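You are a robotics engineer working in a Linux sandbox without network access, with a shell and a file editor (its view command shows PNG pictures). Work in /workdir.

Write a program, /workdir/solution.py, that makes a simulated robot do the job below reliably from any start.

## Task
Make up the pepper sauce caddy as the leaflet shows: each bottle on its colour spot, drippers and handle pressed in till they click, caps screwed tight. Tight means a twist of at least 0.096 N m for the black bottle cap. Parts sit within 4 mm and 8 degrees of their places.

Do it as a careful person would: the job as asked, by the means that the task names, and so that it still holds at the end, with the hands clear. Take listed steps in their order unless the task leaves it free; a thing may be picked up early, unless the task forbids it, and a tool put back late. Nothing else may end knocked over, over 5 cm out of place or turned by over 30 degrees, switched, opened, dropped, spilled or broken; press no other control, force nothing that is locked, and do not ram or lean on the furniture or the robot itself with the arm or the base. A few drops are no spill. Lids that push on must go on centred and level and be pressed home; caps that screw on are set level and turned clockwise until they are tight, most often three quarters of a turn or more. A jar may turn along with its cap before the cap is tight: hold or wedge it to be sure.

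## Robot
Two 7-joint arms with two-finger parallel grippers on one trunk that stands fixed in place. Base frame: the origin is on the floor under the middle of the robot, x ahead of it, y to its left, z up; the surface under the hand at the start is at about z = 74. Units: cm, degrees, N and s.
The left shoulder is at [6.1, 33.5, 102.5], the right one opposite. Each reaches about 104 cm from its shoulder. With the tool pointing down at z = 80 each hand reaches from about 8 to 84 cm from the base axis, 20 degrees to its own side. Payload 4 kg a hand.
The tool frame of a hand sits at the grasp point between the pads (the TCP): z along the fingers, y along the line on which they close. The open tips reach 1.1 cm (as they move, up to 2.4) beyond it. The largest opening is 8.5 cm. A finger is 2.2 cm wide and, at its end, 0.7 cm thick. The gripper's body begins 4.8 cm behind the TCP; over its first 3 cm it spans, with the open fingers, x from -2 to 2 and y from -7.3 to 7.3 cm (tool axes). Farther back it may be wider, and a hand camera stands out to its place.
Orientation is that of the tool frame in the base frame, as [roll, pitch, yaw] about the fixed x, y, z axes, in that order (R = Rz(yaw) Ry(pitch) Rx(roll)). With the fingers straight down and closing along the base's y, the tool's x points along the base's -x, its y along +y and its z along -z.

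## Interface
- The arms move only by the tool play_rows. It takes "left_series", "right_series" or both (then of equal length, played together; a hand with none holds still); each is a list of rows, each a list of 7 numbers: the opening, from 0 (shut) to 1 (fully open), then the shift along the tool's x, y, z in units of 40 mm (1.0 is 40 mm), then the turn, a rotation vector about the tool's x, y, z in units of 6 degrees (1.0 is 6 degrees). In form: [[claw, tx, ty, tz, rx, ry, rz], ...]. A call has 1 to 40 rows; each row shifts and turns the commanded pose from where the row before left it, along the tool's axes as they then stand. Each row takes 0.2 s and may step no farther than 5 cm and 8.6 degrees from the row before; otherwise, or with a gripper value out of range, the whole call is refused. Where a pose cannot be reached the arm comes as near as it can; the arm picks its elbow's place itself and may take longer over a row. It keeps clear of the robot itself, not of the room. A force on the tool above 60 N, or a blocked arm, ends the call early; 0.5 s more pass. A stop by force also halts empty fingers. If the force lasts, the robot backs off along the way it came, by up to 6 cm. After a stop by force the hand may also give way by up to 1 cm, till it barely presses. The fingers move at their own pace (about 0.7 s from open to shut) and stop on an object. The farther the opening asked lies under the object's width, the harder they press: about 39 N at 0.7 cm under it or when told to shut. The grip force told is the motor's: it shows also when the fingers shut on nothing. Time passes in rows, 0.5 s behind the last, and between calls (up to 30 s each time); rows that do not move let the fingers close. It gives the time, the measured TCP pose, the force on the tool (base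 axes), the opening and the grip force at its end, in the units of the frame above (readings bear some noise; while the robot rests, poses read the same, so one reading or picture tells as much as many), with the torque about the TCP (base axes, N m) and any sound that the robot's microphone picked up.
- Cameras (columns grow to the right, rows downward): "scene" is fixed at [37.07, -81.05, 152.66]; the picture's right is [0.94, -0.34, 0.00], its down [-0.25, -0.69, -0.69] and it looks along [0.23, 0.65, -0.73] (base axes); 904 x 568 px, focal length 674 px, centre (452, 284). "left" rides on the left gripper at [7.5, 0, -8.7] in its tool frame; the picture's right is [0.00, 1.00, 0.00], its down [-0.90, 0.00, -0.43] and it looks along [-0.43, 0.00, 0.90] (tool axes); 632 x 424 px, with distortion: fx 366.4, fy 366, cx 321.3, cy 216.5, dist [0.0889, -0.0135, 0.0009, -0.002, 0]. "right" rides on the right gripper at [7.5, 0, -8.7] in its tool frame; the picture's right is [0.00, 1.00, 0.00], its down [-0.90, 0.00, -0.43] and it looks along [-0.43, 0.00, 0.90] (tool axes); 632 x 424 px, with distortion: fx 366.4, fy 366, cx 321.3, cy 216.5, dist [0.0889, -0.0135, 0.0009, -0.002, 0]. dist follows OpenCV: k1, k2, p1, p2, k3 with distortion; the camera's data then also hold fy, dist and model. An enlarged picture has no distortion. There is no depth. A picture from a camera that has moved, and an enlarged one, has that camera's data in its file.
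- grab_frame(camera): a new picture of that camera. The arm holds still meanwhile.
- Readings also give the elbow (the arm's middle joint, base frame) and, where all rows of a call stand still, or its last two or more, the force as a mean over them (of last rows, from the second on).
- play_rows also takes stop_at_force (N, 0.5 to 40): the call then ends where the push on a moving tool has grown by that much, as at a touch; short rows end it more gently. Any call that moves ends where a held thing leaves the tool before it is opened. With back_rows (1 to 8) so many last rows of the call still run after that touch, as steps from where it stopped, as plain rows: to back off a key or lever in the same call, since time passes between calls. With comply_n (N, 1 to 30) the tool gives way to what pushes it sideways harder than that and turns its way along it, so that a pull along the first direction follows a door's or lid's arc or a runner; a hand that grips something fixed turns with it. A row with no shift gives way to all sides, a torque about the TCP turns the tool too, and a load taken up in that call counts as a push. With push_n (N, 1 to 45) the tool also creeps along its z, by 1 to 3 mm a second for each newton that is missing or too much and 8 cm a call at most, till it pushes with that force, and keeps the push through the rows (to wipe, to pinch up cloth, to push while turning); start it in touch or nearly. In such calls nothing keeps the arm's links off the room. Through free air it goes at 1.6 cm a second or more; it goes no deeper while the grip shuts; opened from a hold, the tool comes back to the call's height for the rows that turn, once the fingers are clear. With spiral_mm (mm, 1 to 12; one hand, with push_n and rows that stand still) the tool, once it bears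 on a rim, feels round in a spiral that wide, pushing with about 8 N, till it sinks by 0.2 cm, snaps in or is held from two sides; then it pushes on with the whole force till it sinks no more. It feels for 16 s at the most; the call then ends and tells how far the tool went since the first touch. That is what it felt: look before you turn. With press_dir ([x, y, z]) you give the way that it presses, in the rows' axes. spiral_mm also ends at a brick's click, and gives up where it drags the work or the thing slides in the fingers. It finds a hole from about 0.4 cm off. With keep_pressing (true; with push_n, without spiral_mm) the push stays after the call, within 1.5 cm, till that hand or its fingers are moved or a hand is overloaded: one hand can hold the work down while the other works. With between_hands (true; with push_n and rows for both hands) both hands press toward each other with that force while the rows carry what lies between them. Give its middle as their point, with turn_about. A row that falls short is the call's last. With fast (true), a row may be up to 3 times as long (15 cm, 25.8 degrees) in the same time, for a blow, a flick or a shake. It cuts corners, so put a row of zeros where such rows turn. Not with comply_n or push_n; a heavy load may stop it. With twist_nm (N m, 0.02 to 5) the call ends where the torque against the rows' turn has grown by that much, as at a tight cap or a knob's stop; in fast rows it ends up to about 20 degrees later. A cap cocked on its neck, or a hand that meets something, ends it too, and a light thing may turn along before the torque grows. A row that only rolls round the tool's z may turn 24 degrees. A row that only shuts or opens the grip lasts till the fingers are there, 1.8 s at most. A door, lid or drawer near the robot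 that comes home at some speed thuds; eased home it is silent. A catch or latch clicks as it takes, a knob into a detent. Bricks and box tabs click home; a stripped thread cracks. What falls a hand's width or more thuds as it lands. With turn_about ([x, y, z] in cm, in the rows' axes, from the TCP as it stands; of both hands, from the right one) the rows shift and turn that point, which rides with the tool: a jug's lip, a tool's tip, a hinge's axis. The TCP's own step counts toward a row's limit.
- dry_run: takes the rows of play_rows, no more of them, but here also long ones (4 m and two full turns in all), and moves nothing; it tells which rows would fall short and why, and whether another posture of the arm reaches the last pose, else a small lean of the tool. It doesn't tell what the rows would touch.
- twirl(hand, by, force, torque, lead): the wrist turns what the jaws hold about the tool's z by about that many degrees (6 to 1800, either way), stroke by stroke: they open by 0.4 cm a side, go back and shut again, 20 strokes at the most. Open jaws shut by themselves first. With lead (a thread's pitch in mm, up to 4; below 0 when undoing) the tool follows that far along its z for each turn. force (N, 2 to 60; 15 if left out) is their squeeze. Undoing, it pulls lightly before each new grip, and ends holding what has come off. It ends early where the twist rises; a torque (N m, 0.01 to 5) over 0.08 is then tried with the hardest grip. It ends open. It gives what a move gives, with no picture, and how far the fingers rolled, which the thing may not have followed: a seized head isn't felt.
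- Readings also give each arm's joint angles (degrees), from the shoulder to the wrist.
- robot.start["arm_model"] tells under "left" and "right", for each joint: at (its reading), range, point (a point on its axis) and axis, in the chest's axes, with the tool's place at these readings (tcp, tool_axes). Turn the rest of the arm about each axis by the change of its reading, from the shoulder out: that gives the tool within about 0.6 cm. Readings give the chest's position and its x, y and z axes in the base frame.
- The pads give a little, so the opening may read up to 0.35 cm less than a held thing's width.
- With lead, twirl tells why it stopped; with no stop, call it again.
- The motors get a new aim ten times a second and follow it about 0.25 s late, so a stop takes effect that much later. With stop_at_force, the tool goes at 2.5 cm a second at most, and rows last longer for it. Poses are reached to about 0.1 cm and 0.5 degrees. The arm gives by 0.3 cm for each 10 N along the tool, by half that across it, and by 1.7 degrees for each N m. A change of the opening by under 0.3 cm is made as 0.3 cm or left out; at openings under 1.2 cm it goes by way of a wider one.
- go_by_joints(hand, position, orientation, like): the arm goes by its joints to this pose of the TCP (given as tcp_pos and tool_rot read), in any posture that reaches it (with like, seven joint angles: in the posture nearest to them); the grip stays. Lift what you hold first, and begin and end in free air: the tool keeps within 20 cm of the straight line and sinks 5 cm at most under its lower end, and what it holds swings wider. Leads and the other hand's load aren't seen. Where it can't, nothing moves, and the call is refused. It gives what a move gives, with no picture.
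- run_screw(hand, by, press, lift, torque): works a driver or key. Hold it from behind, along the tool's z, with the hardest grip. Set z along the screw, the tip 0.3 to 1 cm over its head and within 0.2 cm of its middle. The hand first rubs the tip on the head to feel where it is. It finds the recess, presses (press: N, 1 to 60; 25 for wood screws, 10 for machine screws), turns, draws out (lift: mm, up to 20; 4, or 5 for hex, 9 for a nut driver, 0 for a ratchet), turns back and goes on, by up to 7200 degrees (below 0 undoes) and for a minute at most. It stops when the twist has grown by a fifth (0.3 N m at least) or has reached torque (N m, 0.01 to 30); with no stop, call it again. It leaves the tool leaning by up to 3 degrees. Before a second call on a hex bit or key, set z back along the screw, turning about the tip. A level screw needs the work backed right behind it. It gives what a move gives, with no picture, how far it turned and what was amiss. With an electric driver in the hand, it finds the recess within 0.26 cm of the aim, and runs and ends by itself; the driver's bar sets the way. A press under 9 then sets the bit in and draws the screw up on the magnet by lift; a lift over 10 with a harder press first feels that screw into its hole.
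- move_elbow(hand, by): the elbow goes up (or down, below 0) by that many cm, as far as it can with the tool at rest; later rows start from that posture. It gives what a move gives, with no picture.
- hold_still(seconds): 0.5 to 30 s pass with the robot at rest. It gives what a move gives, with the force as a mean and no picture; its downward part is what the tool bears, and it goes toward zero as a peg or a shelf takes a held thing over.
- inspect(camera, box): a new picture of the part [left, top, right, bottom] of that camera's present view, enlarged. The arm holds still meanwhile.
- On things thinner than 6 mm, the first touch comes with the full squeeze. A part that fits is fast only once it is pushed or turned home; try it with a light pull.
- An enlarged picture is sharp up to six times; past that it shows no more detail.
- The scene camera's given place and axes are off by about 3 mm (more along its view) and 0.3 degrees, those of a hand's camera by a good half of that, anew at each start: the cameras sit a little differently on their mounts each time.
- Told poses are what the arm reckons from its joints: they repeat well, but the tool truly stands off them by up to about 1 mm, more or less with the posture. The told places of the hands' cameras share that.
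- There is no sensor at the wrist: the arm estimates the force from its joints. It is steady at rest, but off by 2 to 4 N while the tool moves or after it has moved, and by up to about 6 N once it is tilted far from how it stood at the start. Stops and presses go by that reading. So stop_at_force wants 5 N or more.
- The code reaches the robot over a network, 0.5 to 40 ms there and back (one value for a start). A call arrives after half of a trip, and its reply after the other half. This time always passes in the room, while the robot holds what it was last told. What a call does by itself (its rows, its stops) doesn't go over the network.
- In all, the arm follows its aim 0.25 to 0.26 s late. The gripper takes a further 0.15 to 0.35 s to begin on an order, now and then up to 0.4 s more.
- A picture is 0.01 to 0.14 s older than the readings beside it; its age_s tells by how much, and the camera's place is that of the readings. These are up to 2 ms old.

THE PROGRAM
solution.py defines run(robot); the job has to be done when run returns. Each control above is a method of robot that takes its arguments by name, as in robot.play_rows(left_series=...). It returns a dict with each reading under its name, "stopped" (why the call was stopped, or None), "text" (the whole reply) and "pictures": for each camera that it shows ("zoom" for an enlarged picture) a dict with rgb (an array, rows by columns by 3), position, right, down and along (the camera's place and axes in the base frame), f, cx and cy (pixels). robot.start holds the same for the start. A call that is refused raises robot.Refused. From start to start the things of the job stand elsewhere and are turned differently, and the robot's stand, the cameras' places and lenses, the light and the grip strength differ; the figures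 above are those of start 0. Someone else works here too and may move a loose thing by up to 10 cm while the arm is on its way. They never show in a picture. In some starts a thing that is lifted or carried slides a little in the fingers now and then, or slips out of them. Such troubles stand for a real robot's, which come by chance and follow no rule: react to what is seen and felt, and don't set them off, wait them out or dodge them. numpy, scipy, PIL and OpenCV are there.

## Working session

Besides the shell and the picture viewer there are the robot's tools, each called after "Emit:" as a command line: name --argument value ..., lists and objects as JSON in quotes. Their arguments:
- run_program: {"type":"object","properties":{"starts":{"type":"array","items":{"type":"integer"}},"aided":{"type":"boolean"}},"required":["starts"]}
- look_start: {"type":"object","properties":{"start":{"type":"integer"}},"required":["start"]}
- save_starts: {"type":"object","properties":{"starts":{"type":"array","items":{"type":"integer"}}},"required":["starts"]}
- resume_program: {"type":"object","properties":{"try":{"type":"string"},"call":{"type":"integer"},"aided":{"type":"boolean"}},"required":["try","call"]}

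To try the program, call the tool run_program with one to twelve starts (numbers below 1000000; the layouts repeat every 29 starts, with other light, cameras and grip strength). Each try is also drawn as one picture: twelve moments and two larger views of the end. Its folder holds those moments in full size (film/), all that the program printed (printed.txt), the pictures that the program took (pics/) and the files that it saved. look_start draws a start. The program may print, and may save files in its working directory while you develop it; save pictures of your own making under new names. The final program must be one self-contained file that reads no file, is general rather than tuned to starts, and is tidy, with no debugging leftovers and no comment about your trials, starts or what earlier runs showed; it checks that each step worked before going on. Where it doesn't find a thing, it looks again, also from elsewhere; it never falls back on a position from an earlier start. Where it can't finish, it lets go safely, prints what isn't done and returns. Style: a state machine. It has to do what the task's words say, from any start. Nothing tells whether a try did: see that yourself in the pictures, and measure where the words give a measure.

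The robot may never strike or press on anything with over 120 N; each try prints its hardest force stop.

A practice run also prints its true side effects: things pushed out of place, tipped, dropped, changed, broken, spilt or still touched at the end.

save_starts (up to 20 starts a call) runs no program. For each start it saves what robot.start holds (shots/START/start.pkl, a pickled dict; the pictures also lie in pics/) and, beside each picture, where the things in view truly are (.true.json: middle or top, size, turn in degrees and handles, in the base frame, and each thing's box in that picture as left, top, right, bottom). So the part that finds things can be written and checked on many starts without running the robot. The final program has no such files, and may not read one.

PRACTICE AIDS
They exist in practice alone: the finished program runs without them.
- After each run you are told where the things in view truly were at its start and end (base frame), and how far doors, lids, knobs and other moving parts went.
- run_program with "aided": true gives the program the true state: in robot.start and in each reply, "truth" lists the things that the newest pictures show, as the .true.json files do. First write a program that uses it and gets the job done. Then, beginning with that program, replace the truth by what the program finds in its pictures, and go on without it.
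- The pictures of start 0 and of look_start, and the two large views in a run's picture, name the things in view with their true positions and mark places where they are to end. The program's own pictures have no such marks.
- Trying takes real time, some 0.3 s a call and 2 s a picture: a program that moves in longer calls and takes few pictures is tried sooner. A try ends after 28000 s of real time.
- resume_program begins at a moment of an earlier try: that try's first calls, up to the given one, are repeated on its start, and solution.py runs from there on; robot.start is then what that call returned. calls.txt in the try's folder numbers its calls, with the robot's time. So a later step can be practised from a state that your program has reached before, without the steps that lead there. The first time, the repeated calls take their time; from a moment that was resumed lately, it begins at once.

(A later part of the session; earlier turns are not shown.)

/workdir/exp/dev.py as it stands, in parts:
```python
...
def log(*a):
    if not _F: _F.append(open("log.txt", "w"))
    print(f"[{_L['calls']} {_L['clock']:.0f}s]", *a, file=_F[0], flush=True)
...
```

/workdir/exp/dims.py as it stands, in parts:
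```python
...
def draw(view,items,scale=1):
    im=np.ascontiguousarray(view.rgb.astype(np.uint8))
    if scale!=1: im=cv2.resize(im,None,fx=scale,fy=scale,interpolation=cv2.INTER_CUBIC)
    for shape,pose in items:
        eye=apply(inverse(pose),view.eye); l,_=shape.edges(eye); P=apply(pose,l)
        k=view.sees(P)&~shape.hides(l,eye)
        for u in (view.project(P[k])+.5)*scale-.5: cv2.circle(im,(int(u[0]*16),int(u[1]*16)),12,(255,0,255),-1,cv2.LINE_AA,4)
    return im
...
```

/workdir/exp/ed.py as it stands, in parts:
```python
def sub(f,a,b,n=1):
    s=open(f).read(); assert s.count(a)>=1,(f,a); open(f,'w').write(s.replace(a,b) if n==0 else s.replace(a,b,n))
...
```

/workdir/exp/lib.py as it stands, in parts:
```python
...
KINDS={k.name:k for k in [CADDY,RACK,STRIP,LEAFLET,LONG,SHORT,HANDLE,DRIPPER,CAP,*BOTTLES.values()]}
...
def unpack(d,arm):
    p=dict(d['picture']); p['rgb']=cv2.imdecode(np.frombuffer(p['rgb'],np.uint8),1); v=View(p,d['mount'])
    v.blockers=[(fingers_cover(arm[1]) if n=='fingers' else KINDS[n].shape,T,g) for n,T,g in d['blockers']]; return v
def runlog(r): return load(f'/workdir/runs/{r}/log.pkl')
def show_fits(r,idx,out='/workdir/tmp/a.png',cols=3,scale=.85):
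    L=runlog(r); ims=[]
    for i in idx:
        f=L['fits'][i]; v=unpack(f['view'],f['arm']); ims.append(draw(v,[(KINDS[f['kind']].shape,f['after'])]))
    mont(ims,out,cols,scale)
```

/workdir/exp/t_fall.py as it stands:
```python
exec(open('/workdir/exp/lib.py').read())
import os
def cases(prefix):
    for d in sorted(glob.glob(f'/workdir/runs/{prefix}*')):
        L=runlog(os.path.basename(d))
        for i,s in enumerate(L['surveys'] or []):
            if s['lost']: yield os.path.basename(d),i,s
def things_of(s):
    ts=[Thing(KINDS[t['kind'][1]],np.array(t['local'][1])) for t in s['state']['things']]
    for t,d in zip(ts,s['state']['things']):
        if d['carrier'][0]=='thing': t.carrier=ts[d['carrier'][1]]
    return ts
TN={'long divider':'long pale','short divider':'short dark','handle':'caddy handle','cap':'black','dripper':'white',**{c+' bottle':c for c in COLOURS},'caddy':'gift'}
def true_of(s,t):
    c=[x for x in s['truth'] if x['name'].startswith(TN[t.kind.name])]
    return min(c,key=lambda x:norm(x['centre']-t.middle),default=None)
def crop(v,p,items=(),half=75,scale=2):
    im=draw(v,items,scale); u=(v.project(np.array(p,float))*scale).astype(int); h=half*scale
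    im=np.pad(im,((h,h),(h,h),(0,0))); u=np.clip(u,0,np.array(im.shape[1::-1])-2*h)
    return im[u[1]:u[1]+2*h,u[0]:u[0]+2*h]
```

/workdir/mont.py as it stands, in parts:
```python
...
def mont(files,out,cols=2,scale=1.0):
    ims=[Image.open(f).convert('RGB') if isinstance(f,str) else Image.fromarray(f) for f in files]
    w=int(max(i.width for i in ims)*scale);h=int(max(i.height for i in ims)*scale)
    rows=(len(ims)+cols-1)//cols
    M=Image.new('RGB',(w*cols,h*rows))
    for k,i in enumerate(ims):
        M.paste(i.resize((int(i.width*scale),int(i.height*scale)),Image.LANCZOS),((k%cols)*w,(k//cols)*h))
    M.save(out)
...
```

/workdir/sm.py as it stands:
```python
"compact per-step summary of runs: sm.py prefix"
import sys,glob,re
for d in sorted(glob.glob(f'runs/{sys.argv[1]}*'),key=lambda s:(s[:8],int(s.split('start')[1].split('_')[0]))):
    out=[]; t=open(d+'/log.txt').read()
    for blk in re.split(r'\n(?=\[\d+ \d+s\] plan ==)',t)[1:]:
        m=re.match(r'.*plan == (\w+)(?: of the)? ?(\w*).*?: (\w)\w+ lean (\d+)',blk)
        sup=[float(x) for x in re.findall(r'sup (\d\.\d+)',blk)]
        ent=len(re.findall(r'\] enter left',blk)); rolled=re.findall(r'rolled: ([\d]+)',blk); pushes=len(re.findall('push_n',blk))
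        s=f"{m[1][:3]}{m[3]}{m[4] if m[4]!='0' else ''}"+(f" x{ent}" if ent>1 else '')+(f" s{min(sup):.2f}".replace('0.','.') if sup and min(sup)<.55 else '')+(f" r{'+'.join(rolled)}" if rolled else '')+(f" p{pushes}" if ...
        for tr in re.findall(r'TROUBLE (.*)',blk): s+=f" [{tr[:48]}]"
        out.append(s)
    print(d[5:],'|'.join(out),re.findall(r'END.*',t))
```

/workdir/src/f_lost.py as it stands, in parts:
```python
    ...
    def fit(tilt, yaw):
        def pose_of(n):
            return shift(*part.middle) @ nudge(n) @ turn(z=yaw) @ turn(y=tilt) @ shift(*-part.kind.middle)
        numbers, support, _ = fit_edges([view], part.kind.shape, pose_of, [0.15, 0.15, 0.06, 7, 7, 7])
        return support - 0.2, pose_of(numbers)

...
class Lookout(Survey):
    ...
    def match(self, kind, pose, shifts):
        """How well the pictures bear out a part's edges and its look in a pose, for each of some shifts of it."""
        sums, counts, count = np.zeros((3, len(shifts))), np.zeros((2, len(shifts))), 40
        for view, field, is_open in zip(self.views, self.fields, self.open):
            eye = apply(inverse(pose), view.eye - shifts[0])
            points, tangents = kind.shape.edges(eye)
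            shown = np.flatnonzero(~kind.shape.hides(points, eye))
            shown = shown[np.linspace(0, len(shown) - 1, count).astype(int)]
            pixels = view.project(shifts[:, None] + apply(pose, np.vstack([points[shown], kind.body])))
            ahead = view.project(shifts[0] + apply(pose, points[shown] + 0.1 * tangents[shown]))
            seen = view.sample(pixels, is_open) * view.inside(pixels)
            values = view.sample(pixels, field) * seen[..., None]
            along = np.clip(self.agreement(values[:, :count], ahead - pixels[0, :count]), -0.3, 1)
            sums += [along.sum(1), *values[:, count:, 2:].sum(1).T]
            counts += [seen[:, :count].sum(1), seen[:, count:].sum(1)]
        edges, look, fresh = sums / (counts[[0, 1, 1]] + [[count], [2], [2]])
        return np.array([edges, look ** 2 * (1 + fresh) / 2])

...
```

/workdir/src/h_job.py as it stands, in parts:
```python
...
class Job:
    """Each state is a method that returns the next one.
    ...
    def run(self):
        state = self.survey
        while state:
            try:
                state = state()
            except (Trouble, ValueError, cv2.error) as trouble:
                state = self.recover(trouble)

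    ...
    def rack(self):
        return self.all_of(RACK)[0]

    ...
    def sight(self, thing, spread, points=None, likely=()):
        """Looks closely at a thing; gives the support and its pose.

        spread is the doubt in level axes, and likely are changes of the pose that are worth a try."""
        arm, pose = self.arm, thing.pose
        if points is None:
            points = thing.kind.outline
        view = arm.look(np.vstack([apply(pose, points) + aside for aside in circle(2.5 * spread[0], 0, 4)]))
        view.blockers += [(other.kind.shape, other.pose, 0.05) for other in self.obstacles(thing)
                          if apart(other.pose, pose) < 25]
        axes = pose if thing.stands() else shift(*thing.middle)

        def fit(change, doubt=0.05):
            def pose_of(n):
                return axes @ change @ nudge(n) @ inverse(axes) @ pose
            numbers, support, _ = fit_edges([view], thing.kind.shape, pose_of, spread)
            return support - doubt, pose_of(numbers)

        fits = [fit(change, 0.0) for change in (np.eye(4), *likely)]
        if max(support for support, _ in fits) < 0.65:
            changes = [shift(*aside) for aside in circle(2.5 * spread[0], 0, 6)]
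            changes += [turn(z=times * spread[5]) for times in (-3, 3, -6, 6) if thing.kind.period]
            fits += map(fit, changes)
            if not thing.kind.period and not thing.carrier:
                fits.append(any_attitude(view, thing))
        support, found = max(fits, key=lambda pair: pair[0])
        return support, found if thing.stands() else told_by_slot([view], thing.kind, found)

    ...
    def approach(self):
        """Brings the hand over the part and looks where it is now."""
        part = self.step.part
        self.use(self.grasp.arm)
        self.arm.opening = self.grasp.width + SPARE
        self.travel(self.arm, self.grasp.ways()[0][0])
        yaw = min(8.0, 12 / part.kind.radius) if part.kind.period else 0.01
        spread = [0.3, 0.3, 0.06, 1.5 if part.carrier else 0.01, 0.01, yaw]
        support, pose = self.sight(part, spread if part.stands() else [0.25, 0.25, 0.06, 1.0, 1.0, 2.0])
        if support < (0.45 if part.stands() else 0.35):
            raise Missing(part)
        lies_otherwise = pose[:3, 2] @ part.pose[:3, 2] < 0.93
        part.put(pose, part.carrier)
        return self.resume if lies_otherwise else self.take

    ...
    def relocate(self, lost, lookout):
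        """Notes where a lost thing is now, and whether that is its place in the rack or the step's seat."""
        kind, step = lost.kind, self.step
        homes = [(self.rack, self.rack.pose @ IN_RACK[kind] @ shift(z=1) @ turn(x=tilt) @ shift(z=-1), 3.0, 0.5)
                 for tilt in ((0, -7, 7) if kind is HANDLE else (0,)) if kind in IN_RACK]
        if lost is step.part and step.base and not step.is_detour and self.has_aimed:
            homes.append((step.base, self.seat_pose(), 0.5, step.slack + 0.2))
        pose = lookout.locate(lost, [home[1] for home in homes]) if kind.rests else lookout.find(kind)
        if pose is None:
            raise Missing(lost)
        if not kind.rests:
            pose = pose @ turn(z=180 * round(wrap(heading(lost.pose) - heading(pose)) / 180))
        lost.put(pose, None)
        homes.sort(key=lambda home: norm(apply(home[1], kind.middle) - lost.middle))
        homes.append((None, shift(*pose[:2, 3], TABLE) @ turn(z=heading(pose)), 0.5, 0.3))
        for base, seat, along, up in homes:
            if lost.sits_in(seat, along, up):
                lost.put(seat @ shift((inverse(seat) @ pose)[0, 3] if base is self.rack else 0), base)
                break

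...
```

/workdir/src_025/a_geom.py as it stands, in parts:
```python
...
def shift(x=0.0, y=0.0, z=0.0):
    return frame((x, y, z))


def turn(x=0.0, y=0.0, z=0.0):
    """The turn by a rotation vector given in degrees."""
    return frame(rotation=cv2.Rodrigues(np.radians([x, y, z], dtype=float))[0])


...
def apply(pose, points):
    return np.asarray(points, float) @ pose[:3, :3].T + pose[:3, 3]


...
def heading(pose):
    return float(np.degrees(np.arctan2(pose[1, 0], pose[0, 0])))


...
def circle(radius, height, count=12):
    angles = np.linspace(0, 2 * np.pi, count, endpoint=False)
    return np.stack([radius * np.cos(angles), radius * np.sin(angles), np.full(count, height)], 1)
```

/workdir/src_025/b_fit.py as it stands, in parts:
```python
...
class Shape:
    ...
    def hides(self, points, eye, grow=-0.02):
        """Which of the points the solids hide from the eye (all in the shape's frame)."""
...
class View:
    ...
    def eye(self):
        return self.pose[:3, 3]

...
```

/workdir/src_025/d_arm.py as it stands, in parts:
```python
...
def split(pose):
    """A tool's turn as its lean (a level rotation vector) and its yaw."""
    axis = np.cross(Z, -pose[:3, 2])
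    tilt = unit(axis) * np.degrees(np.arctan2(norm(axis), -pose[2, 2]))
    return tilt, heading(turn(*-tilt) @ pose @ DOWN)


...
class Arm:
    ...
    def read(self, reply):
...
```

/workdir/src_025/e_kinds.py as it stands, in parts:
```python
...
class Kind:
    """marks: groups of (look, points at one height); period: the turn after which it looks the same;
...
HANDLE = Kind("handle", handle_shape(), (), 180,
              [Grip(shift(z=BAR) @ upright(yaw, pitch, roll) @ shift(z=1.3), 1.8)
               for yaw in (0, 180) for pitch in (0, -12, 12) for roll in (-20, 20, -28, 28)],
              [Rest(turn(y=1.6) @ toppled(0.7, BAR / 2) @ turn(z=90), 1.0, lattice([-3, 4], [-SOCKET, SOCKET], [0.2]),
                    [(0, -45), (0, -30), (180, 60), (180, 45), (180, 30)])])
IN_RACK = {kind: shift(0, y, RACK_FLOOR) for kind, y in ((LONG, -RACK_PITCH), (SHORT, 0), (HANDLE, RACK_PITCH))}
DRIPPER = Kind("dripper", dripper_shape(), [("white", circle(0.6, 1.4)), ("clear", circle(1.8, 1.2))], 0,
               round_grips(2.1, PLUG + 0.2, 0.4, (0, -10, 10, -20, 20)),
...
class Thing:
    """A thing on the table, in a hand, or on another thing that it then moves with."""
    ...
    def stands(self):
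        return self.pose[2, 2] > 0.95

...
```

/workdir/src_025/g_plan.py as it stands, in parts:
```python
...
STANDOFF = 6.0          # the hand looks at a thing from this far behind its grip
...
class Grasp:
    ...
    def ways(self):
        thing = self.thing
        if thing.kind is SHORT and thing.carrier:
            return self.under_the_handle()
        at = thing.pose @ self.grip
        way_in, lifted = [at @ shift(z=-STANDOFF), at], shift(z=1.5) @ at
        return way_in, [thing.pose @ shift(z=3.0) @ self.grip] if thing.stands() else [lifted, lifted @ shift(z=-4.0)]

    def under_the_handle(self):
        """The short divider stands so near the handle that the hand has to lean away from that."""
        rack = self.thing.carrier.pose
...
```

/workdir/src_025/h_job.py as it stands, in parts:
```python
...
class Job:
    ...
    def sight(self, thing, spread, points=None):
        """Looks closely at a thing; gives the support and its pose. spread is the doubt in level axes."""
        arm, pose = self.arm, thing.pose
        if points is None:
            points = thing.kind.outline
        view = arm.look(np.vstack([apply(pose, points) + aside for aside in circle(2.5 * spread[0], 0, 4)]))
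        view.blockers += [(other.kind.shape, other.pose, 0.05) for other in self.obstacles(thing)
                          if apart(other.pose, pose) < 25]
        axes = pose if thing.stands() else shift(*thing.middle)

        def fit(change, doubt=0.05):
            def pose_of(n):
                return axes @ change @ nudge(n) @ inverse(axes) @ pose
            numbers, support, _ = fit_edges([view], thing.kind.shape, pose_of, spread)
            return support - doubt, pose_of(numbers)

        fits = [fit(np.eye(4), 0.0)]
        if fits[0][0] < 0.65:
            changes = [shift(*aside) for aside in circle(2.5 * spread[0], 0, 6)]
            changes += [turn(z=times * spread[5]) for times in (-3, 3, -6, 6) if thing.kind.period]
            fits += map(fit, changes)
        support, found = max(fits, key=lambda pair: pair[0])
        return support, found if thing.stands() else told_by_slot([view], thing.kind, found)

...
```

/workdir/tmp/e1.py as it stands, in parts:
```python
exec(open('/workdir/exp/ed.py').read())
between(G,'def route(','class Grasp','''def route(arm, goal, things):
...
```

```bash
cd /workdir; python3 sm.py 027 | cut -c1-520; echo; tail -32 runs/027_start203/log.txt | cut -c1-200; echo; awk '/== short/{p=1} /== brown/{p=0} p' runs/027_start175/log.txt | cut -c1-220; awk '/== handle/{p=1} p' runs/027_start175/log.txt | cut -c1-220 | head -50
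```

```text
027_start175 cadl|lonl|shol10 s.32 [the short divider is not where it was ]|shol10 s.51|brol|grel24|yell24|redl|drir|drir|drir|drir20|capr r706|capr r703|capr10 r703|capr10 r709|hanl20 s.20 [the left arm fell short by 0.8 cm and 1 degrees ] [the handle is not plain to see in the fingers ] [the handle is not plain to see in the fingers ] [the handle is not plain to see in the fingers ] [the handle is not plain to see in the fingers ] [the handle is not plain to see in the fingers ] [the handle is not plain to see in
027_start203 cadl|lonl10|shol s.54|brol12|grel|yell [the yellow bottle slipped out of the fingers ] ['END real 563 left 11']
027_start205 cadl|lonl x3 [the long divider does not go in ]|lonl10|shol10|brol|grel|yell|redl12|dril10|dril10|drir10|drir10|capr r701|capr r682|capr x2 r672|capr r672|hanl20 p3 ['END real 2164 left 0']
027_start206 cadl|lonl|shol|brol12|grel12|yell|redl|dril|dril10|drir|drir10 [the dripper slipped out of the fingers ]|setr45|setr|setr45|drir|capr x2 r689|capr [the fingers closed to 2.2 cm on the cap ]|capr r705|capr r702|capr r702|hanl23 p3 ['END real 2272 left 0']
027_start210 lonl x2|shol10 x3|bror12|grer s.51|yell12|redl12|dril|drir|drir10|drir10|capr x2 r704|capr x2 r704|capr r693|capr10 x2 r696|hanl20 p3 ['END real 2213 left 0']
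027_start211 cadr|lonl10|shol10|brol|grel|yell|redl|drir|drir|drir|drir10|capr r698|capr r709|capr r697|capl r702|hanl23 x2 p3 ['END real 2172 left 0']
027_start213 lonl|shol x2|brol|grel|yell|redl12|dril|dril|drir|drir|capr r686|capr [the fingers closed to 2.1 cm on the cap ]|capr x2 r696|capr r693|capr x2 r706|hanl20 p3 ['END real 2188 left 0']
027_start216 lonl|shol10|brol|grel24|yell12|redl12|dril|dril10|drir|drir20|capr x2 r702|capl r697|capl r706|capr r683|hanl20 p3 ['END real 2054 left 0']

[138 212s] TROUBLE the yellow bottle slipped out of the fingers 
[152 237s] Traceback (most recent call last):
  File "solution.py", line 2340, in run
    job.run()
    ~~~~~~~^^
  File "solution.py", line 1567, in run
    state = state()
  File "solution.py", line 2308, in g
    r = f(self, *a)
  File "solution.py", line 2140, in search
    self.relocate(lost, Lookout(views, known, "dark wood" if lost.kind is SHORT else "solid"))
    ~~~~~~~~~~~~~^^^^^^^^^^^^^^^^^^^^^^^^^^^^^^^^^^^^^^^^^^^^^^^^^^^^^^^^^^^^^^^^^^^^^^^^^^^^^
  File "solution.py", line 2150, in relocate
    pose = lookout.locate(lost, [home[1] for home in homes]) if kind.rests else lookout.find(kind)
           ~~~~~~~~~~~~~~^^^^^^^^^^^^^^^^^^^^^^^^^^^^^^^^^^^
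  File "solution.py", line 2290, in locate
    self.rate = rate; p = _locate(self, part, likely)
                          ~~~~~~~^^^^^^^^^^^^^^^^^^^^
  File "solution.py", line 1232, in locate
    fallen += [self.rate(kind, best_of(fallen) @ change, near, [0.2, 0.2, 0.15, 4, 4, 3])
               ~~~~~~~~~^^^^^^^^^^^^^^^^^^^^^^^^^^^^^^^^^^^^^^^^^^^^^^^^^^^^^^^^^^^^^^^^^
  File "solution.py", line 2289, in rate
    r = r0(*a); rates.append(r); return r
  File "solution.py", line 1220, in rate
    edges, look = self.match(kind, found, np.zeros((1, 3)))[:, 0]
                  ~~~~~~~~~~^^^^^^^^^^^^^^^^^^^^^^^^^^^^^^^
  File "solution.py", line 1181, in match
    shown = shown[np.linspace(0, len(shown) - 1, count).astype(int)]
            ~~~~~^^^^^^^^^^^^^^^^^^^^^^^^^^^^^^^^^^^^^^^^^^^^^^^^^^^
IndexError: index 0 is out of bounds for axis 0 with size 0

[152 237s] END real 563 left 11

[64 111s] plan == short divider: left lean 10 at [67.71 13.56]
[67 116s]    #8 see short divider sup 0.32 [-0.13  0.24  0.02 -1.37  0.    0.21] true short dar d[-1.44 -0.1  -0.02] yaw-0 tilt9
[67 116s] TROUBLE the short divider is not where it was 
[81 138s]     locate 0.07 0.01 0.01 0.03 0.00 0.03 0.03 0.01 0.05 0.02 0.03 0.00 0.02 0.02 0.02 0.01 0.00 0.04 0.03 0.04 0.05
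[81 138s] search found rack at [66.65 13.56 75.2 ] up [0. 0. 1.] true short dar d[-0.15  0.04  1.4 ] tilt9; found short divider at [66.65 13.59 76.6 ] up [0. 0. 1.] true short dar d[-0.15  0.01 -0.  ] tilt9
[81 138s] plan == short divider: left lean 10 at [66.65 13.59]
[84 158s]    #9 see short divider sup 0.51 [ 0.03 -0.27 -0.05  4.65 -0.    0.17] true short dar d[0.11 0.05 0.05] yaw-0 tilt9
[89 169s] take w 0.79 g 35.4 F [-0.9 -0.5 -0.9]
[92 173s]    #10 load short divider sup 0.69 [ 0.02  0.08  0.07  0.29 -0.04 -0.11] true short dar d[ 0.1  -0.03  0.05] yaw0 tilt0
[93 173s]    #11 see caddy sup 0.81 [-0.    0.05 -0.01  0.   -0.    0.03] true gift cadd d[0.06 0.06 0.02] yaw0 tilt0
[97 178s]    #12 load short divider sup 0.70 [-0.02 -0.01 -0.02 -0.   -0.05 -0.07] true short dar d[ 0.05 -0.09  0.03] yaw0 tilt0
[97 178s] enter left [-0.04  0.01  3.59  0.02 -0.01 -0.09] misses 0
[98 183s] lower left [-0.02  0.01 -0.04  0.02  0.19 -0.09] misses 0
[101 186s]    #13 see short divider sup 0.84 [-0.04 -0.01  0.08  0.07  0.41 -0.22] true short dar d[ 0.07  0.02 -0.06] yaw0 tilt0
[410 862s] plan == handle: left lean 20 at [71.15 13.66]
[415 872s]    #72 see handle sup 0.54 [ 0.07  0.79 -0.07 -3.49  0.   -0.33] true caddy han d[ 0.05  0.09 -0.03] yaw0 tilt7
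[419 880s] take w 1.75 g 35.9 F [-0.8  0.1 -2.6]
[425 889s] TROUBLE the left arm fell short by 0.8 cm and 1 degrees 
[429 896s]    #73 load handle sup 0.23 [ 0.18 -0.02 -0.34 -0.17 -0.53 -0.27] true caddy han d[-0.87 -0.09  2.99] yaw1 tilt3
[429 896s] TROUBLE the handle is not plain to see in the fingers 
[433 900s]    #74 load handle sup 0.22 [ 0.2   0.01 -0.32 -0.15 -0.63 -0.18] true caddy han d[-0.73 -0.17  3.07] yaw1 tilt3
[433 900s] TROUBLE the handle is not plain to see in the fingers 
[437 904s]    #75 load handle sup 0.21 [ 0.23 -0.03 -0.03 -0.03 -0.72  0.06] true caddy han d[-0.74 -0.05  3.38] yaw1 tilt3
[437 904s] TROUBLE the handle is not plain to see in the fingers 
[441 908s]    #76 load handle sup 0.22 [ 0.25 -0.05  0.13  0.65 -0.88 -0.21] true caddy han d[-0.91 -0.15  3.55] yaw0 tilt4
[441 908s] TROUBLE the handle is not plain to see in the fingers 
[445 912s]    #77 load handle sup 0.21 [ 0.24 -0.07 -0.02  0.41 -1.07  0.22] true caddy han d[-0.76 -0.11  3.38] yaw1 tilt4
[445 912s] TROUBLE the handle is not plain to see in the fingers 
[449 916s]    #78 load handle sup 0.22 [ 0.2   0.05 -0.03 -0.41 -0.6  -0.32] true caddy han d[-0.84 -0.06  3.37] yaw1 tilt3
[449 916s] TROUBLE the handle is not plain to see in the fingers 
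[453 921s]    #79 load handle sup 0.23 [ 0.21  0.18 -0.52 -0.76 -0.43 -0.49] true caddy han d[-0.79 -0.08  2.78] yaw0 tilt3
[453 921s] TROUBLE the handle is not plain to see in the fingers 
[457 925s]    #80 load handle sup 0.21 [ 0.23  0.09 -0.   -0.6  -0.5  -0.36] true caddy han d[-0.87 -0.14  3.37] yaw-0 tilt4
[457 925s] TROUBLE the handle is not plain to see in the fingers 
[461 929s]    #81 load handle sup 0.21 [ 0.21  0.02 -0.02 -0.01 -0.99  0.03] true caddy han d[-0.84 -0.05  3.26] yaw1 tilt4
[461 929s] TROUBLE the handle is not plain to see in the fingers 
[465 933s]    #82 load handle sup 0.22 [ 0.23  0.12 -0.02 -0.18 -0.78 -0.43] true caddy han d[-0.88 -0.19  3.23] yaw0 tilt4
[465 933s] TROUBLE the handle is not plain to see in the fingers 
[469 938s]    #83 load handle sup 0.21 [ 0.23  0.14  0.02 -0.78 -0.5  -0.26] true caddy han d[-0.9  -0.07  3.34] yaw1 tilt4
[469 938s] TROUBLE the handle is not plain to see in the fingers 
[473 942s]    #84 load handle sup 0.20 [ 0.26  0.18  0.03 -0.9  -0.44 -0.37] true caddy han d[-0.9  -0.08  3.31] yaw-0 tilt4
[473 942s] TROUBLE the handle is not plain to see in the fingers 
[477 946s]    #85 load handle sup 0.22 [ 0.23  0.17 -0.06 -0.48 -0.75 -0.24] true caddy han d[-0.88 -0.08  3.25] yaw0 tilt4
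[477 946s] TROUBLE the handle is not plain to see in the fingers 
[481 950s]    #86 load handle sup 0.23 [ 0.2   0.31 -0.41 -1.3  -0.48 -0.18] true caddy han d[-0.91 -0.04  2.81] yaw0 tilt4
[481 950s] TROUBLE the handle is not plain to see in the fingers 
[484 956s]      play_rows {} off [-0.03 -0.04 -0.07] F [-1.8  0.6 -0.9] T [-0.1  -0.27 -0.02] w 2.81 | None | heard: thud
[486 961s] finish 
[486 961s] END real 2157 left 2
```

View /workdir/runs/027_start175/film.png

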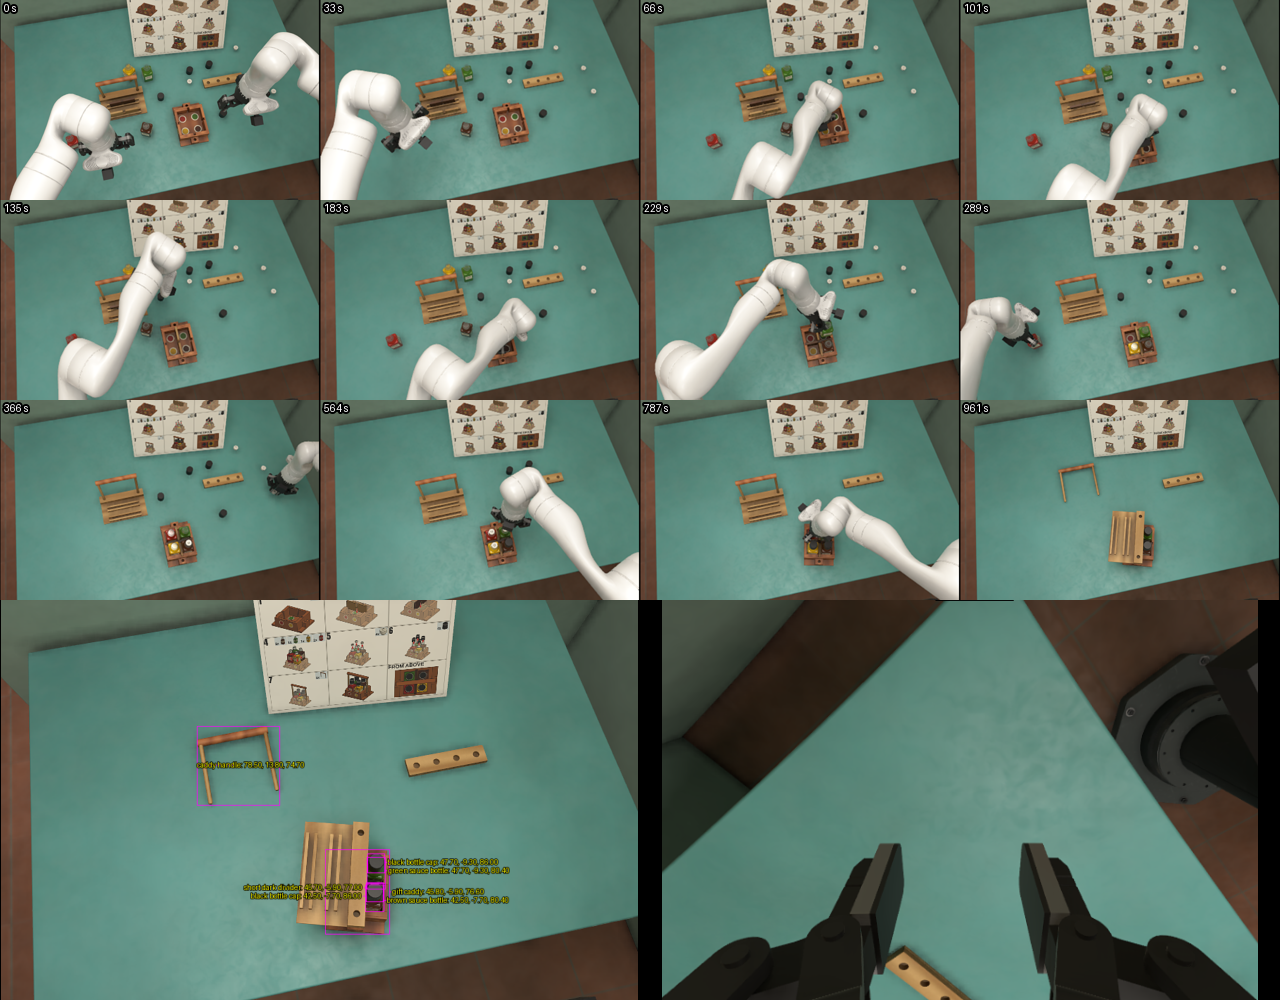

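```bash
cd /workdir; head -20 runs/027_start175/log.txt | cut -c1-220; grep -h "see handle" runs/02[5-7]*/log.txt | grep -o "tilt[0-9]*" | sort | uniq -c;  grep -h -A1 "plan == short" runs/02[5-7]*/log.txt | grep -o "tilt[0-9]*" | sort | uniq -c; grep -h -A1 "plan == long" runs/02[5-7]*/log.txt | grep -o "tilt[0-9]*" | sort | uniq -c; cat > tmp/v.py <<'E'
exec(open('/workdir/exp/t_fall.py').read())
L=runlog('027_start175')
for i in range(2,10):
    f=L['fits'][i]; print(i,f['state'],f['kind'],[(t['name'][:6],t['centre'],t['tilt']) for t in f['truth'] if 'divider' in t['name'] or 'handle' in t['name']])
show_fits('027_start175',[3,8,9,72,73,74],scale=.65)
E
python3 tmp/v.py
```

```text
[26 41s] survey 
[26 41s] plan == caddy brought nearer: left lean 0 at [ 53.25 -12.8 ] -> [46. -6. 74.] up [0. 0. 1.] lean 0
[29 61s]    #0 see caddy sup 0.86 [-0.06 -0.01 -0.01 -0.   -0.    0.06] true gift cadd d[0.11 0.11 0.01] yaw1 tilt0
[33 68s] take w 1.01 g 25.1 F [-0.4  0.5 -2.7]
[36 71s]    #1 load caddy sup 0.83 [-0.02  0.03  0.02  0.4   0.04  0.03] true gift cadd d[ 0.06  0.03 -0.12] yaw0 tilt0
[38 77s]      play_rows {'stop_at_force': 9} off [0.05 0.02 1.01] F [-0.3  0.6 -1.4] T [ 0.04  0.06 -0.06] w 1.01 | stopped in row 18 (left hand): the force on the tool changed by as much as was asked; the commanded pose
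[38 77s] set_down left [ 0.04  0.02 -0.01  0.    0.06 -0.13] misses 0
[41 80s]    #2 see caddy sup 0.87 [ 0.05 -0.02 -0.02 -0.15 -0.   -0.17] true gift cadd d[0.05 0.12 0.02] yaw0 tilt0
[41 80s] plan == long divider: left lean 0 at [63.21 13.47]
[44 84s]    #3 see long divider sup 0.76 [-0.18 -0.98  0.04 -3.34 -0.    0.04] true long pale d[ 1.08 -0.13 -0.04] yaw-0 tilt0
[48 91s] take w 0.79 g 35.7 F [0.5 0.1 0.4]
[51 96s]    #4 load long divider sup 0.81 [-0.38  0.07  0.17 -0.04 -0.02  0.19] true long pale d[ 0.1   0.08 -0.08] yaw1 tilt0
[52 96s]    #5 see caddy sup 0.85 [ 0.04 -0.01 -0.01 -0.   -0.   -0.17] true gift cadd d[0.06 0.11 0.01] yaw0 tilt0
[60 103s]    #6 load long divider sup 0.85 [-0.05 -0.01  0.01  0.03 -0.99 -0.06] true long pale d[0.24 0.01 0.03] yaw0 tilt0
[60 103s] enter left [ 0.09 -0.    3.58 -0.19 -1.32  0.14] misses 0
[61 108s]      play_rows {'stop_at_force': 9} off [ 0.04 -0.03  0.47] F [-0.5  0.8  0.9] T [-0.06  0.09  0.09] w 0.79 | stopped in row 19 (left hand): the force on the tool changed by as much as was asked; the commanded 
[61 108s] lower left [ 0.03  0.02  0.   -0.19 -0.92  0.14] misses 0
[64 111s]    #7 see long divider sup 0.85 [-0.03  0.03  0.06 -0.05 -0.53  0.09] true long pale d[ 0.13  0.04 -0.05] yaw0 tilt0
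[64 111s] plan == short divider: left lean 10 at [67.71 13.56]
[67 116s]    #8 see short divider sup 0.32 [-0.13  0.24  0.02 -1.37  0.    0.21] true short dar d[-1.44 -0.1  -0.02] yaw-0 tilt9
     58 tilt0
      1 tilt7
     34 tilt0
      2 tilt9
     33 tilt0
2 check caddy [('long p', [63.3, 13.5, 76.6], 0), ('short ', [67.8, 13.6, 76.6], 0), ('caddy ', [72.3, 13.7, 82.3], 0)]
3 approach long divider [('long p', [63.3, 13.5, 76.6], 0), ('short ', [67.8, 13.6, 76.6], 0), ('caddy ', [72.3, 13.7, 82.3], 0)]
4 aim long divider [('long p', [45.8, -6.0, 83.3], 0), ('short ', [66.5, 13.6, 76.6], 9), ('caddy ', [72.0, 13.7, 82.3], 7)]
5 aim caddy [('long p', [45.8, -6.0, 83.3], 0), ('short ', [66.5, 13.6, 76.6], 9), ('caddy ', [72.0, 13.7, 82.3], 7)]
6 enter long divider [('long p', [46.2, -6.0, 80.6], 0), ('short ', [66.5, 13.6, 76.6], 9), ('caddy ', [72.0, 13.7, 82.3], 7)]
7 check long divider [('long p', [46.2, -6.0, 77.0], 0), ('short ', [66.5, 13.6, 76.6], 9), ('caddy ', [72.0, 13.7, 82.3], 7)]
8 approach short divider [('long p', [46.2, -6.0, 77.0], 0), ('short ', [66.5, 13.6, 76.6], 9), ('caddy ', [72.0, 13.7, 82.3], 7)]
9 approach short divider [('long p', [46.2, -6.0, 77.0], 0), ('short ', [66.5, 13.6, 76.6], 9), ('caddy ', [72.0, 13.7, 82.3], 7)]
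```

View /workdir/tmp/a.png

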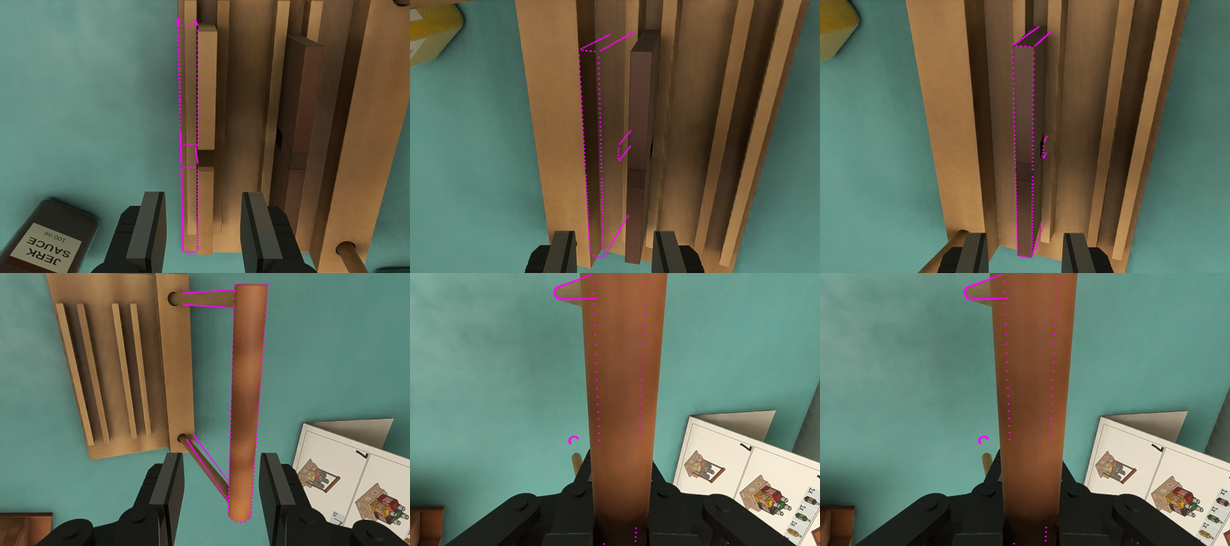

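```bash
cd /workdir; cat > tmp/e.py <<'E'
exec(open('/workdir/exp/ed.py').read())
LO='/workdir/src/f_lost.py'
sub(J,'''        fits = [fit(change, 0.0) for change in (np.eye(4), *likely)]
        if max(support for support, _ in fits) < 0.65:
            changes = [shift(*aside) for aside in circle(2.5 * spread[0], 0, 6)]
''','''        fits = [fit(np.eye(4), 0.0)]
        if fits[0][0] < 0.65:
            changes = [*likely] + [shift(*aside) for aside in circle(2.5, 0, 6) * spread[:3]]
''')
sub(J,'''        spread = [0.3, 0.3, 0.06, 1.5 if part.carrier else 0.01, 0.01, yaw]
        support, pose = self.sight(part, spread if part.stands() else [0.25, 0.25, 0.06, 1.0, 1.0, 2.0])
''','''        spread = [0.3, 0.3, 0.06, 0.01, 0.01, yaw] if part.stands() else [0.25, 0.25, 0.06, 1.0, 1.0, 2.0]
        if part.carrier:
            support, pose = self.sight(part, [0.3, 0.12, 0.06, 0.8, 0.01, 0.8], likely=LEANS_IN_RACK)
        else:
            support, pose = self.sight(part, spread)
''')
sub(K,'''DRIPPER = Kind(''','''LEANS_IN_RACK = [shift(z=1) @ turn(x=angle) @ shift(z=-1) for angle in (-7, 7, -3.5, 3.5)]
DRIPPER = Kind(''')
sub(J,'''        homes = [(self.rack, self.rack.pose @ IN_RACK[kind] @ shift(z=1) @ turn(x=tilt) @ shift(z=-1), 3.0, 0.5)
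                 for tilt in ((0, -7, 7) if kind is HANDLE else (0,)) if kind in IN_RACK]
''','''        homes = [(self.rack, self.rack.pose @ IN_RACK[kind] @ leaning, 3.0, 0.5)
                 for leaning in [np.eye(4)] + LEANS_IN_RACK[:2] * (kind is HANDLE) if kind in IN_RACK]
''')
sub(G,'''        way_in, lifted = [at @ shift(z=-STANDOFF), at], shift(z=1.5) @ at
''','''        way_in, lifted = [at @ shift(z=-STANDOFF), at], shift(z=1.5) @ at
        if thing.carrier:       # a part that leans would jam in the rack and lift that too
            straight = shift(*apply(thing.pose, Z) - Z) @ turn(z=heading(thing.pose)) @ self.grip
            return way_in, [straight, shift(z=3.0) @ straight]
''')
sub(LO,'''            shown = np.flatnonzero(~kind.shape.hides(points, eye))
''','''            shown = np.flatnonzero(~kind.shape.hides(points, eye))
            if not len(shown):
                continue
''')
sub(J,'''except (Trouble, ValueError, cv2.error) as trouble''','''except (Trouble, ValueError, LookupError, cv2.error) as trouble''')
E
python3 tmp/e.py; grep -n "norm(" src/f_lost.py | head -20; cat src/a_geom.py | sed -n 1,93p
cat > exp/t_rack.py <<'E'
exec(open('/workdir/exp/t_fall.py').read())
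class A: pass
for pre in sys.argv[1:]:
 for d in sorted(glob.glob(f'/workdir/runs/{pre}*/log.pkl')):
  r=d.split('/')[-2]; L=runlog(r); out=[]
  for i,f in enumerate(L['fits']):
    k=KINDS[f['kind']]
    if k not in IN_RACK or f['state']!='approach' or abs(f['before'][2,3]-74.4)>.15 or f['before'][2,2]<.98: continue
    v=unpack(f['view'],f['arm']); j=A(); j.arm=A(); j.arm.look=lambda p:v; j.obstacles=lambda *a:[]
    t=Thing(k,f['before']); t.carrier=A(); t.carrier.pose=np.eye(4)
    sup,p=Job.sight(j,t,[0.3, 0.12, 0.06, 0.8, 0.01, 0.8],likely=LEANS_IN_RACK)
    c=[x for x in f['truth'] if x['name'].startswith(TN[k.name])]
    if not c: continue
    e=lambda p:(p[:3,:3].T@(c[0]['centre']-apply(p,k.middle)))
    tl=lambda p:np.degrees(np.arccos(min(1,p[2,2])))
    flag='<<<' if abs(e(p)[1])>.3 or abs(e(f['after'])[1])>.3 or sup<.5 or abs(tl(p)-c[0]['tilt'])>2 else ''
    print(r,i,k.name[:5],f"t{c[0]['tilt']} prior y{e(f['before'])[1]:.2f} | old s{f['support']:.2f} y{e(f['after'])[1]:.2f} x{e(f['after'])[0]:.2f} t{tl(f['after']):.1f} | new s{sup:.2f} y{e(p)[1]:.2f} x{e(p)[0]:.2f} t{tl(p):.1f}",flag,flush=True)
E
python3 exp/t_rack.py 025 027 021 > tmp/ra.txt 2>&1 & python3 exp/t_rack.py 026 022 024 > tmp/rb.txt 2>&1; wait; cat tmp/r[ab].txt | wc -l; grep -h "<<<\|Error" tmp/r[ab].txt
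```

```text
12:            contrast = np.minimum(norm(slot - left), norm(slot - right)) * view.sees(points[1])
57:        return 1 / (1 + (norm(points[..., :2] - near[:2]) / within) ** 2)
70:        edges = (doubled / (norm(doubled)[..., None] + 8.0 ** 2)).astype(np.float32)
94:            showing.extend(plainness[behind][norm(view.project(points[behind])[:, None] - own).min(1) > 3.5])
145:            for yaw in np.arange(0, 360, min(30, 70 / norm(kind.outline - kind.middle).max())):
155:                    scores[norm(shifts - shifts[best]) < 4] = 0
import contextlib
import copy
import functools
import itertools
import re

import cv2
import numpy as np
from scipy.spatial.transform import Rotation

# ----------------------------------------------------------------------------
# Frames (cm, degrees; poses are 4 x 4 matrices)
# ----------------------------------------------------------------------------

X, Y, Z = np.eye(3)


def frame(position=(0, 0, 0), rotation=np.eye(3)):
    pose = np.eye(4)
    pose[:3, :3], pose[:3, 3] = rotation, position
    return pose


def shift(x=0.0, y=0.0, z=0.0):
    return frame((x, y, z))


def turn(x=0.0, y=0.0, z=0.0):
    """The turn by a rotation vector given in degrees."""
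    return frame(rotation=cv2.Rodrigues(np.radians([x, y, z], dtype=float))[0])


def nudge(six):
    return shift(*six[:3]) @ turn(*six[3:])


def inverse(pose):
    return frame(-pose[:3, :3].T @ pose[:3, 3], pose[:3, :3].T)


def apply(pose, points):
    return np.asarray(points, float) @ pose[:3, :3].T + pose[:3, 3]


def rotation_vector(pose):
    return Rotation.from_matrix(pose[:3, :3]).as_rotvec(degrees=True)


def numbers_of(pose):
    return np.concatenate([pose[:3, 3], rotation_vector(pose)])


def heading(pose):
    return float(np.degrees(np.arctan2(pose[1, 0], pose[0, 0])))


def lean(pose):
    """The angle between a frame's z axis and the vertical."""
    return float(np.degrees(np.arccos(min(1.0, abs(pose[2, 2])))))


def wrap(angle, period=360.0):
    return (angle + period / 2) % period - period / 2


def dot(a, b):
    return np.einsum("...i,...i", a, b)


def norm(vectors):
    return np.sqrt(dot(vectors, vectors))


def unit(vectors):
    return vectors / np.maximum(norm(vectors), 1e-9)[..., None]


def apart(a, b):
    """The level distance between two poses."""
    return float(norm(a[:2, 3] - b[:2, 3]))


def mirrored(*values):
    return itertools.product(*[(-v, v) for v in values])


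def lattice(xs, ys, zs):
    return np.array(list(itertools.product(xs, ys, zs)), float)


def circle(radius, height, count=12):
    angles = np.linspace(0, 2 * np.pi, count, endpoint=False)
    return np.stack([radius * np.cos(angles), radius * np.sin(angles), np.full(count, height)], 1)
152
027_start175 3 long  t0 prior y0.09 | old s0.76 y0.95 x0.15 t3.3 | new s0.78 y0.01 x-0.09 t0.2 <<<
027_start175 8 short t9 prior y-1.20 | old s0.32 y-1.50 x0.07 t1.4 | new s0.33 y-1.33 x-0.22 t9.4 <<<
027_start175 72 handl t7 prior y0.85 | old s0.54 y-0.43 x-0.09 t3.5 | new s0.75 y0.02 x-0.09 t7.2 <<<
021_start66 35 handl t7 prior y-0.82 | old s0.34 y-0.91 x1.41 t1.5 | new s0.36 y-0.83 x1.49 t1.7 <<<
021_start67 50 handl t7 prior y0.71 | old s0.54 y0.74 x0.00 t1.4 | new s0.54 y0.74 x0.00 t1.4 <<<
```

```bash
cd /workdir; cat tmp/r[ab].txt | grep -v "<<<" | python3 -c "
import sys,re,numpy as np,collections
R=collections.defaultdict(list)
for l in sys.stdin:
    v=[float(x) for x in re.findall(r'[ ][syxt](-?\d+\.\d+)',l)]
    R[l.split()[2]].append(v)
np.set_printoptions(precision=2,suppress=True,linewidth=150)
for k,v in R.items():
    v=np.array(v); print(k,len(v),'rms',np.sqrt((v**2).mean(0)),'max',abs(v).max(0),'minsup',v[:,1].min(),v[:,5].min())
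"; cat > tmp/v.py <<'E'
exec(open('/workdir/exp/t_fall.py').read())
ims=[]
for r,i in (('021_start66',35),('021_start67',50)):
    f=runlog(r)['fits'][i]; v=unpack(f['view'],f['arm']); ims.append(draw(v,[(HANDLE.shape,f['before'])]))
mont(ims,'/workdir/tmp/a.png',2,.8)
E
python3 tmp/v.py; grep -B7 "#50 see" runs/021_start67/log.txt | cut -c1-200
```

```text
long 53 rms [0.11 0.79 0.09 0.11 1.02 0.79 0.08 0.1  0.54] max [0.29 0.91 0.21 0.32 2.9  0.91 0.25 0.32 1.1 ] minsup 0.66 0.67
short 49 rms [0.13 0.68 0.1  0.11 0.68 0.68 0.09 0.11 1.25] max [0.33 0.79 0.3  0.28 4.6  0.79 0.17 0.28 8.7 ] minsup 0.51 0.57
handl 45 rms [0.13 0.78 0.1  0.09 0.28 0.78 0.09 0.09 0.27] max [0.25 0.83 0.2  0.22 0.7  0.84 0.19 0.22 0.6 ] minsup 0.71 0.71
[396 760s] plan == put back: left lean 8 at [67.82 15.04]
[399 786s]    #49 see handle sup 0.56 [-0.25 -0.43  0.02 -1.46  0.3  -0.09] true caddy han d[ 2.71  2.91 -0.79] yaw0 tilt7
[403 792s]      play_rows {} off [ 0.55  0.41 -4.2 ] F [-0.1 -1.2 -1.3] T [ 0.31 -0.25 -0.17] w 0.23 | stopped in row 3 (left hand): the held thing left the tool; the commanded pose is now the measure
[403 792s] TROUBLE the handle slipped out of the fingers
[417 817s]     locate 0.00 0.07 0.13 0.07 0.04 0.07 0.06 0.06 0.02 0.02 0.05 0.01 0.12 0.01 0.07 0.07 0.01 0.14 0.01 0.08 0.09
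[417 817s] search found handle at [72.09 17.99 82.15] up [-0.    0.02  1.  ] true caddy han d[-0.59 -0.39  0.15] tilt7
[417 817s] plan == handle: left lean 19 at [71.94 17.85]
[420 840s]    #50 see handle sup 0.54 [ 0.01 -0.04 -0.05 -0.    0.   -0.07] true caddy han d[-0.46 -0.28  0.  ] yaw0 tilt7
```

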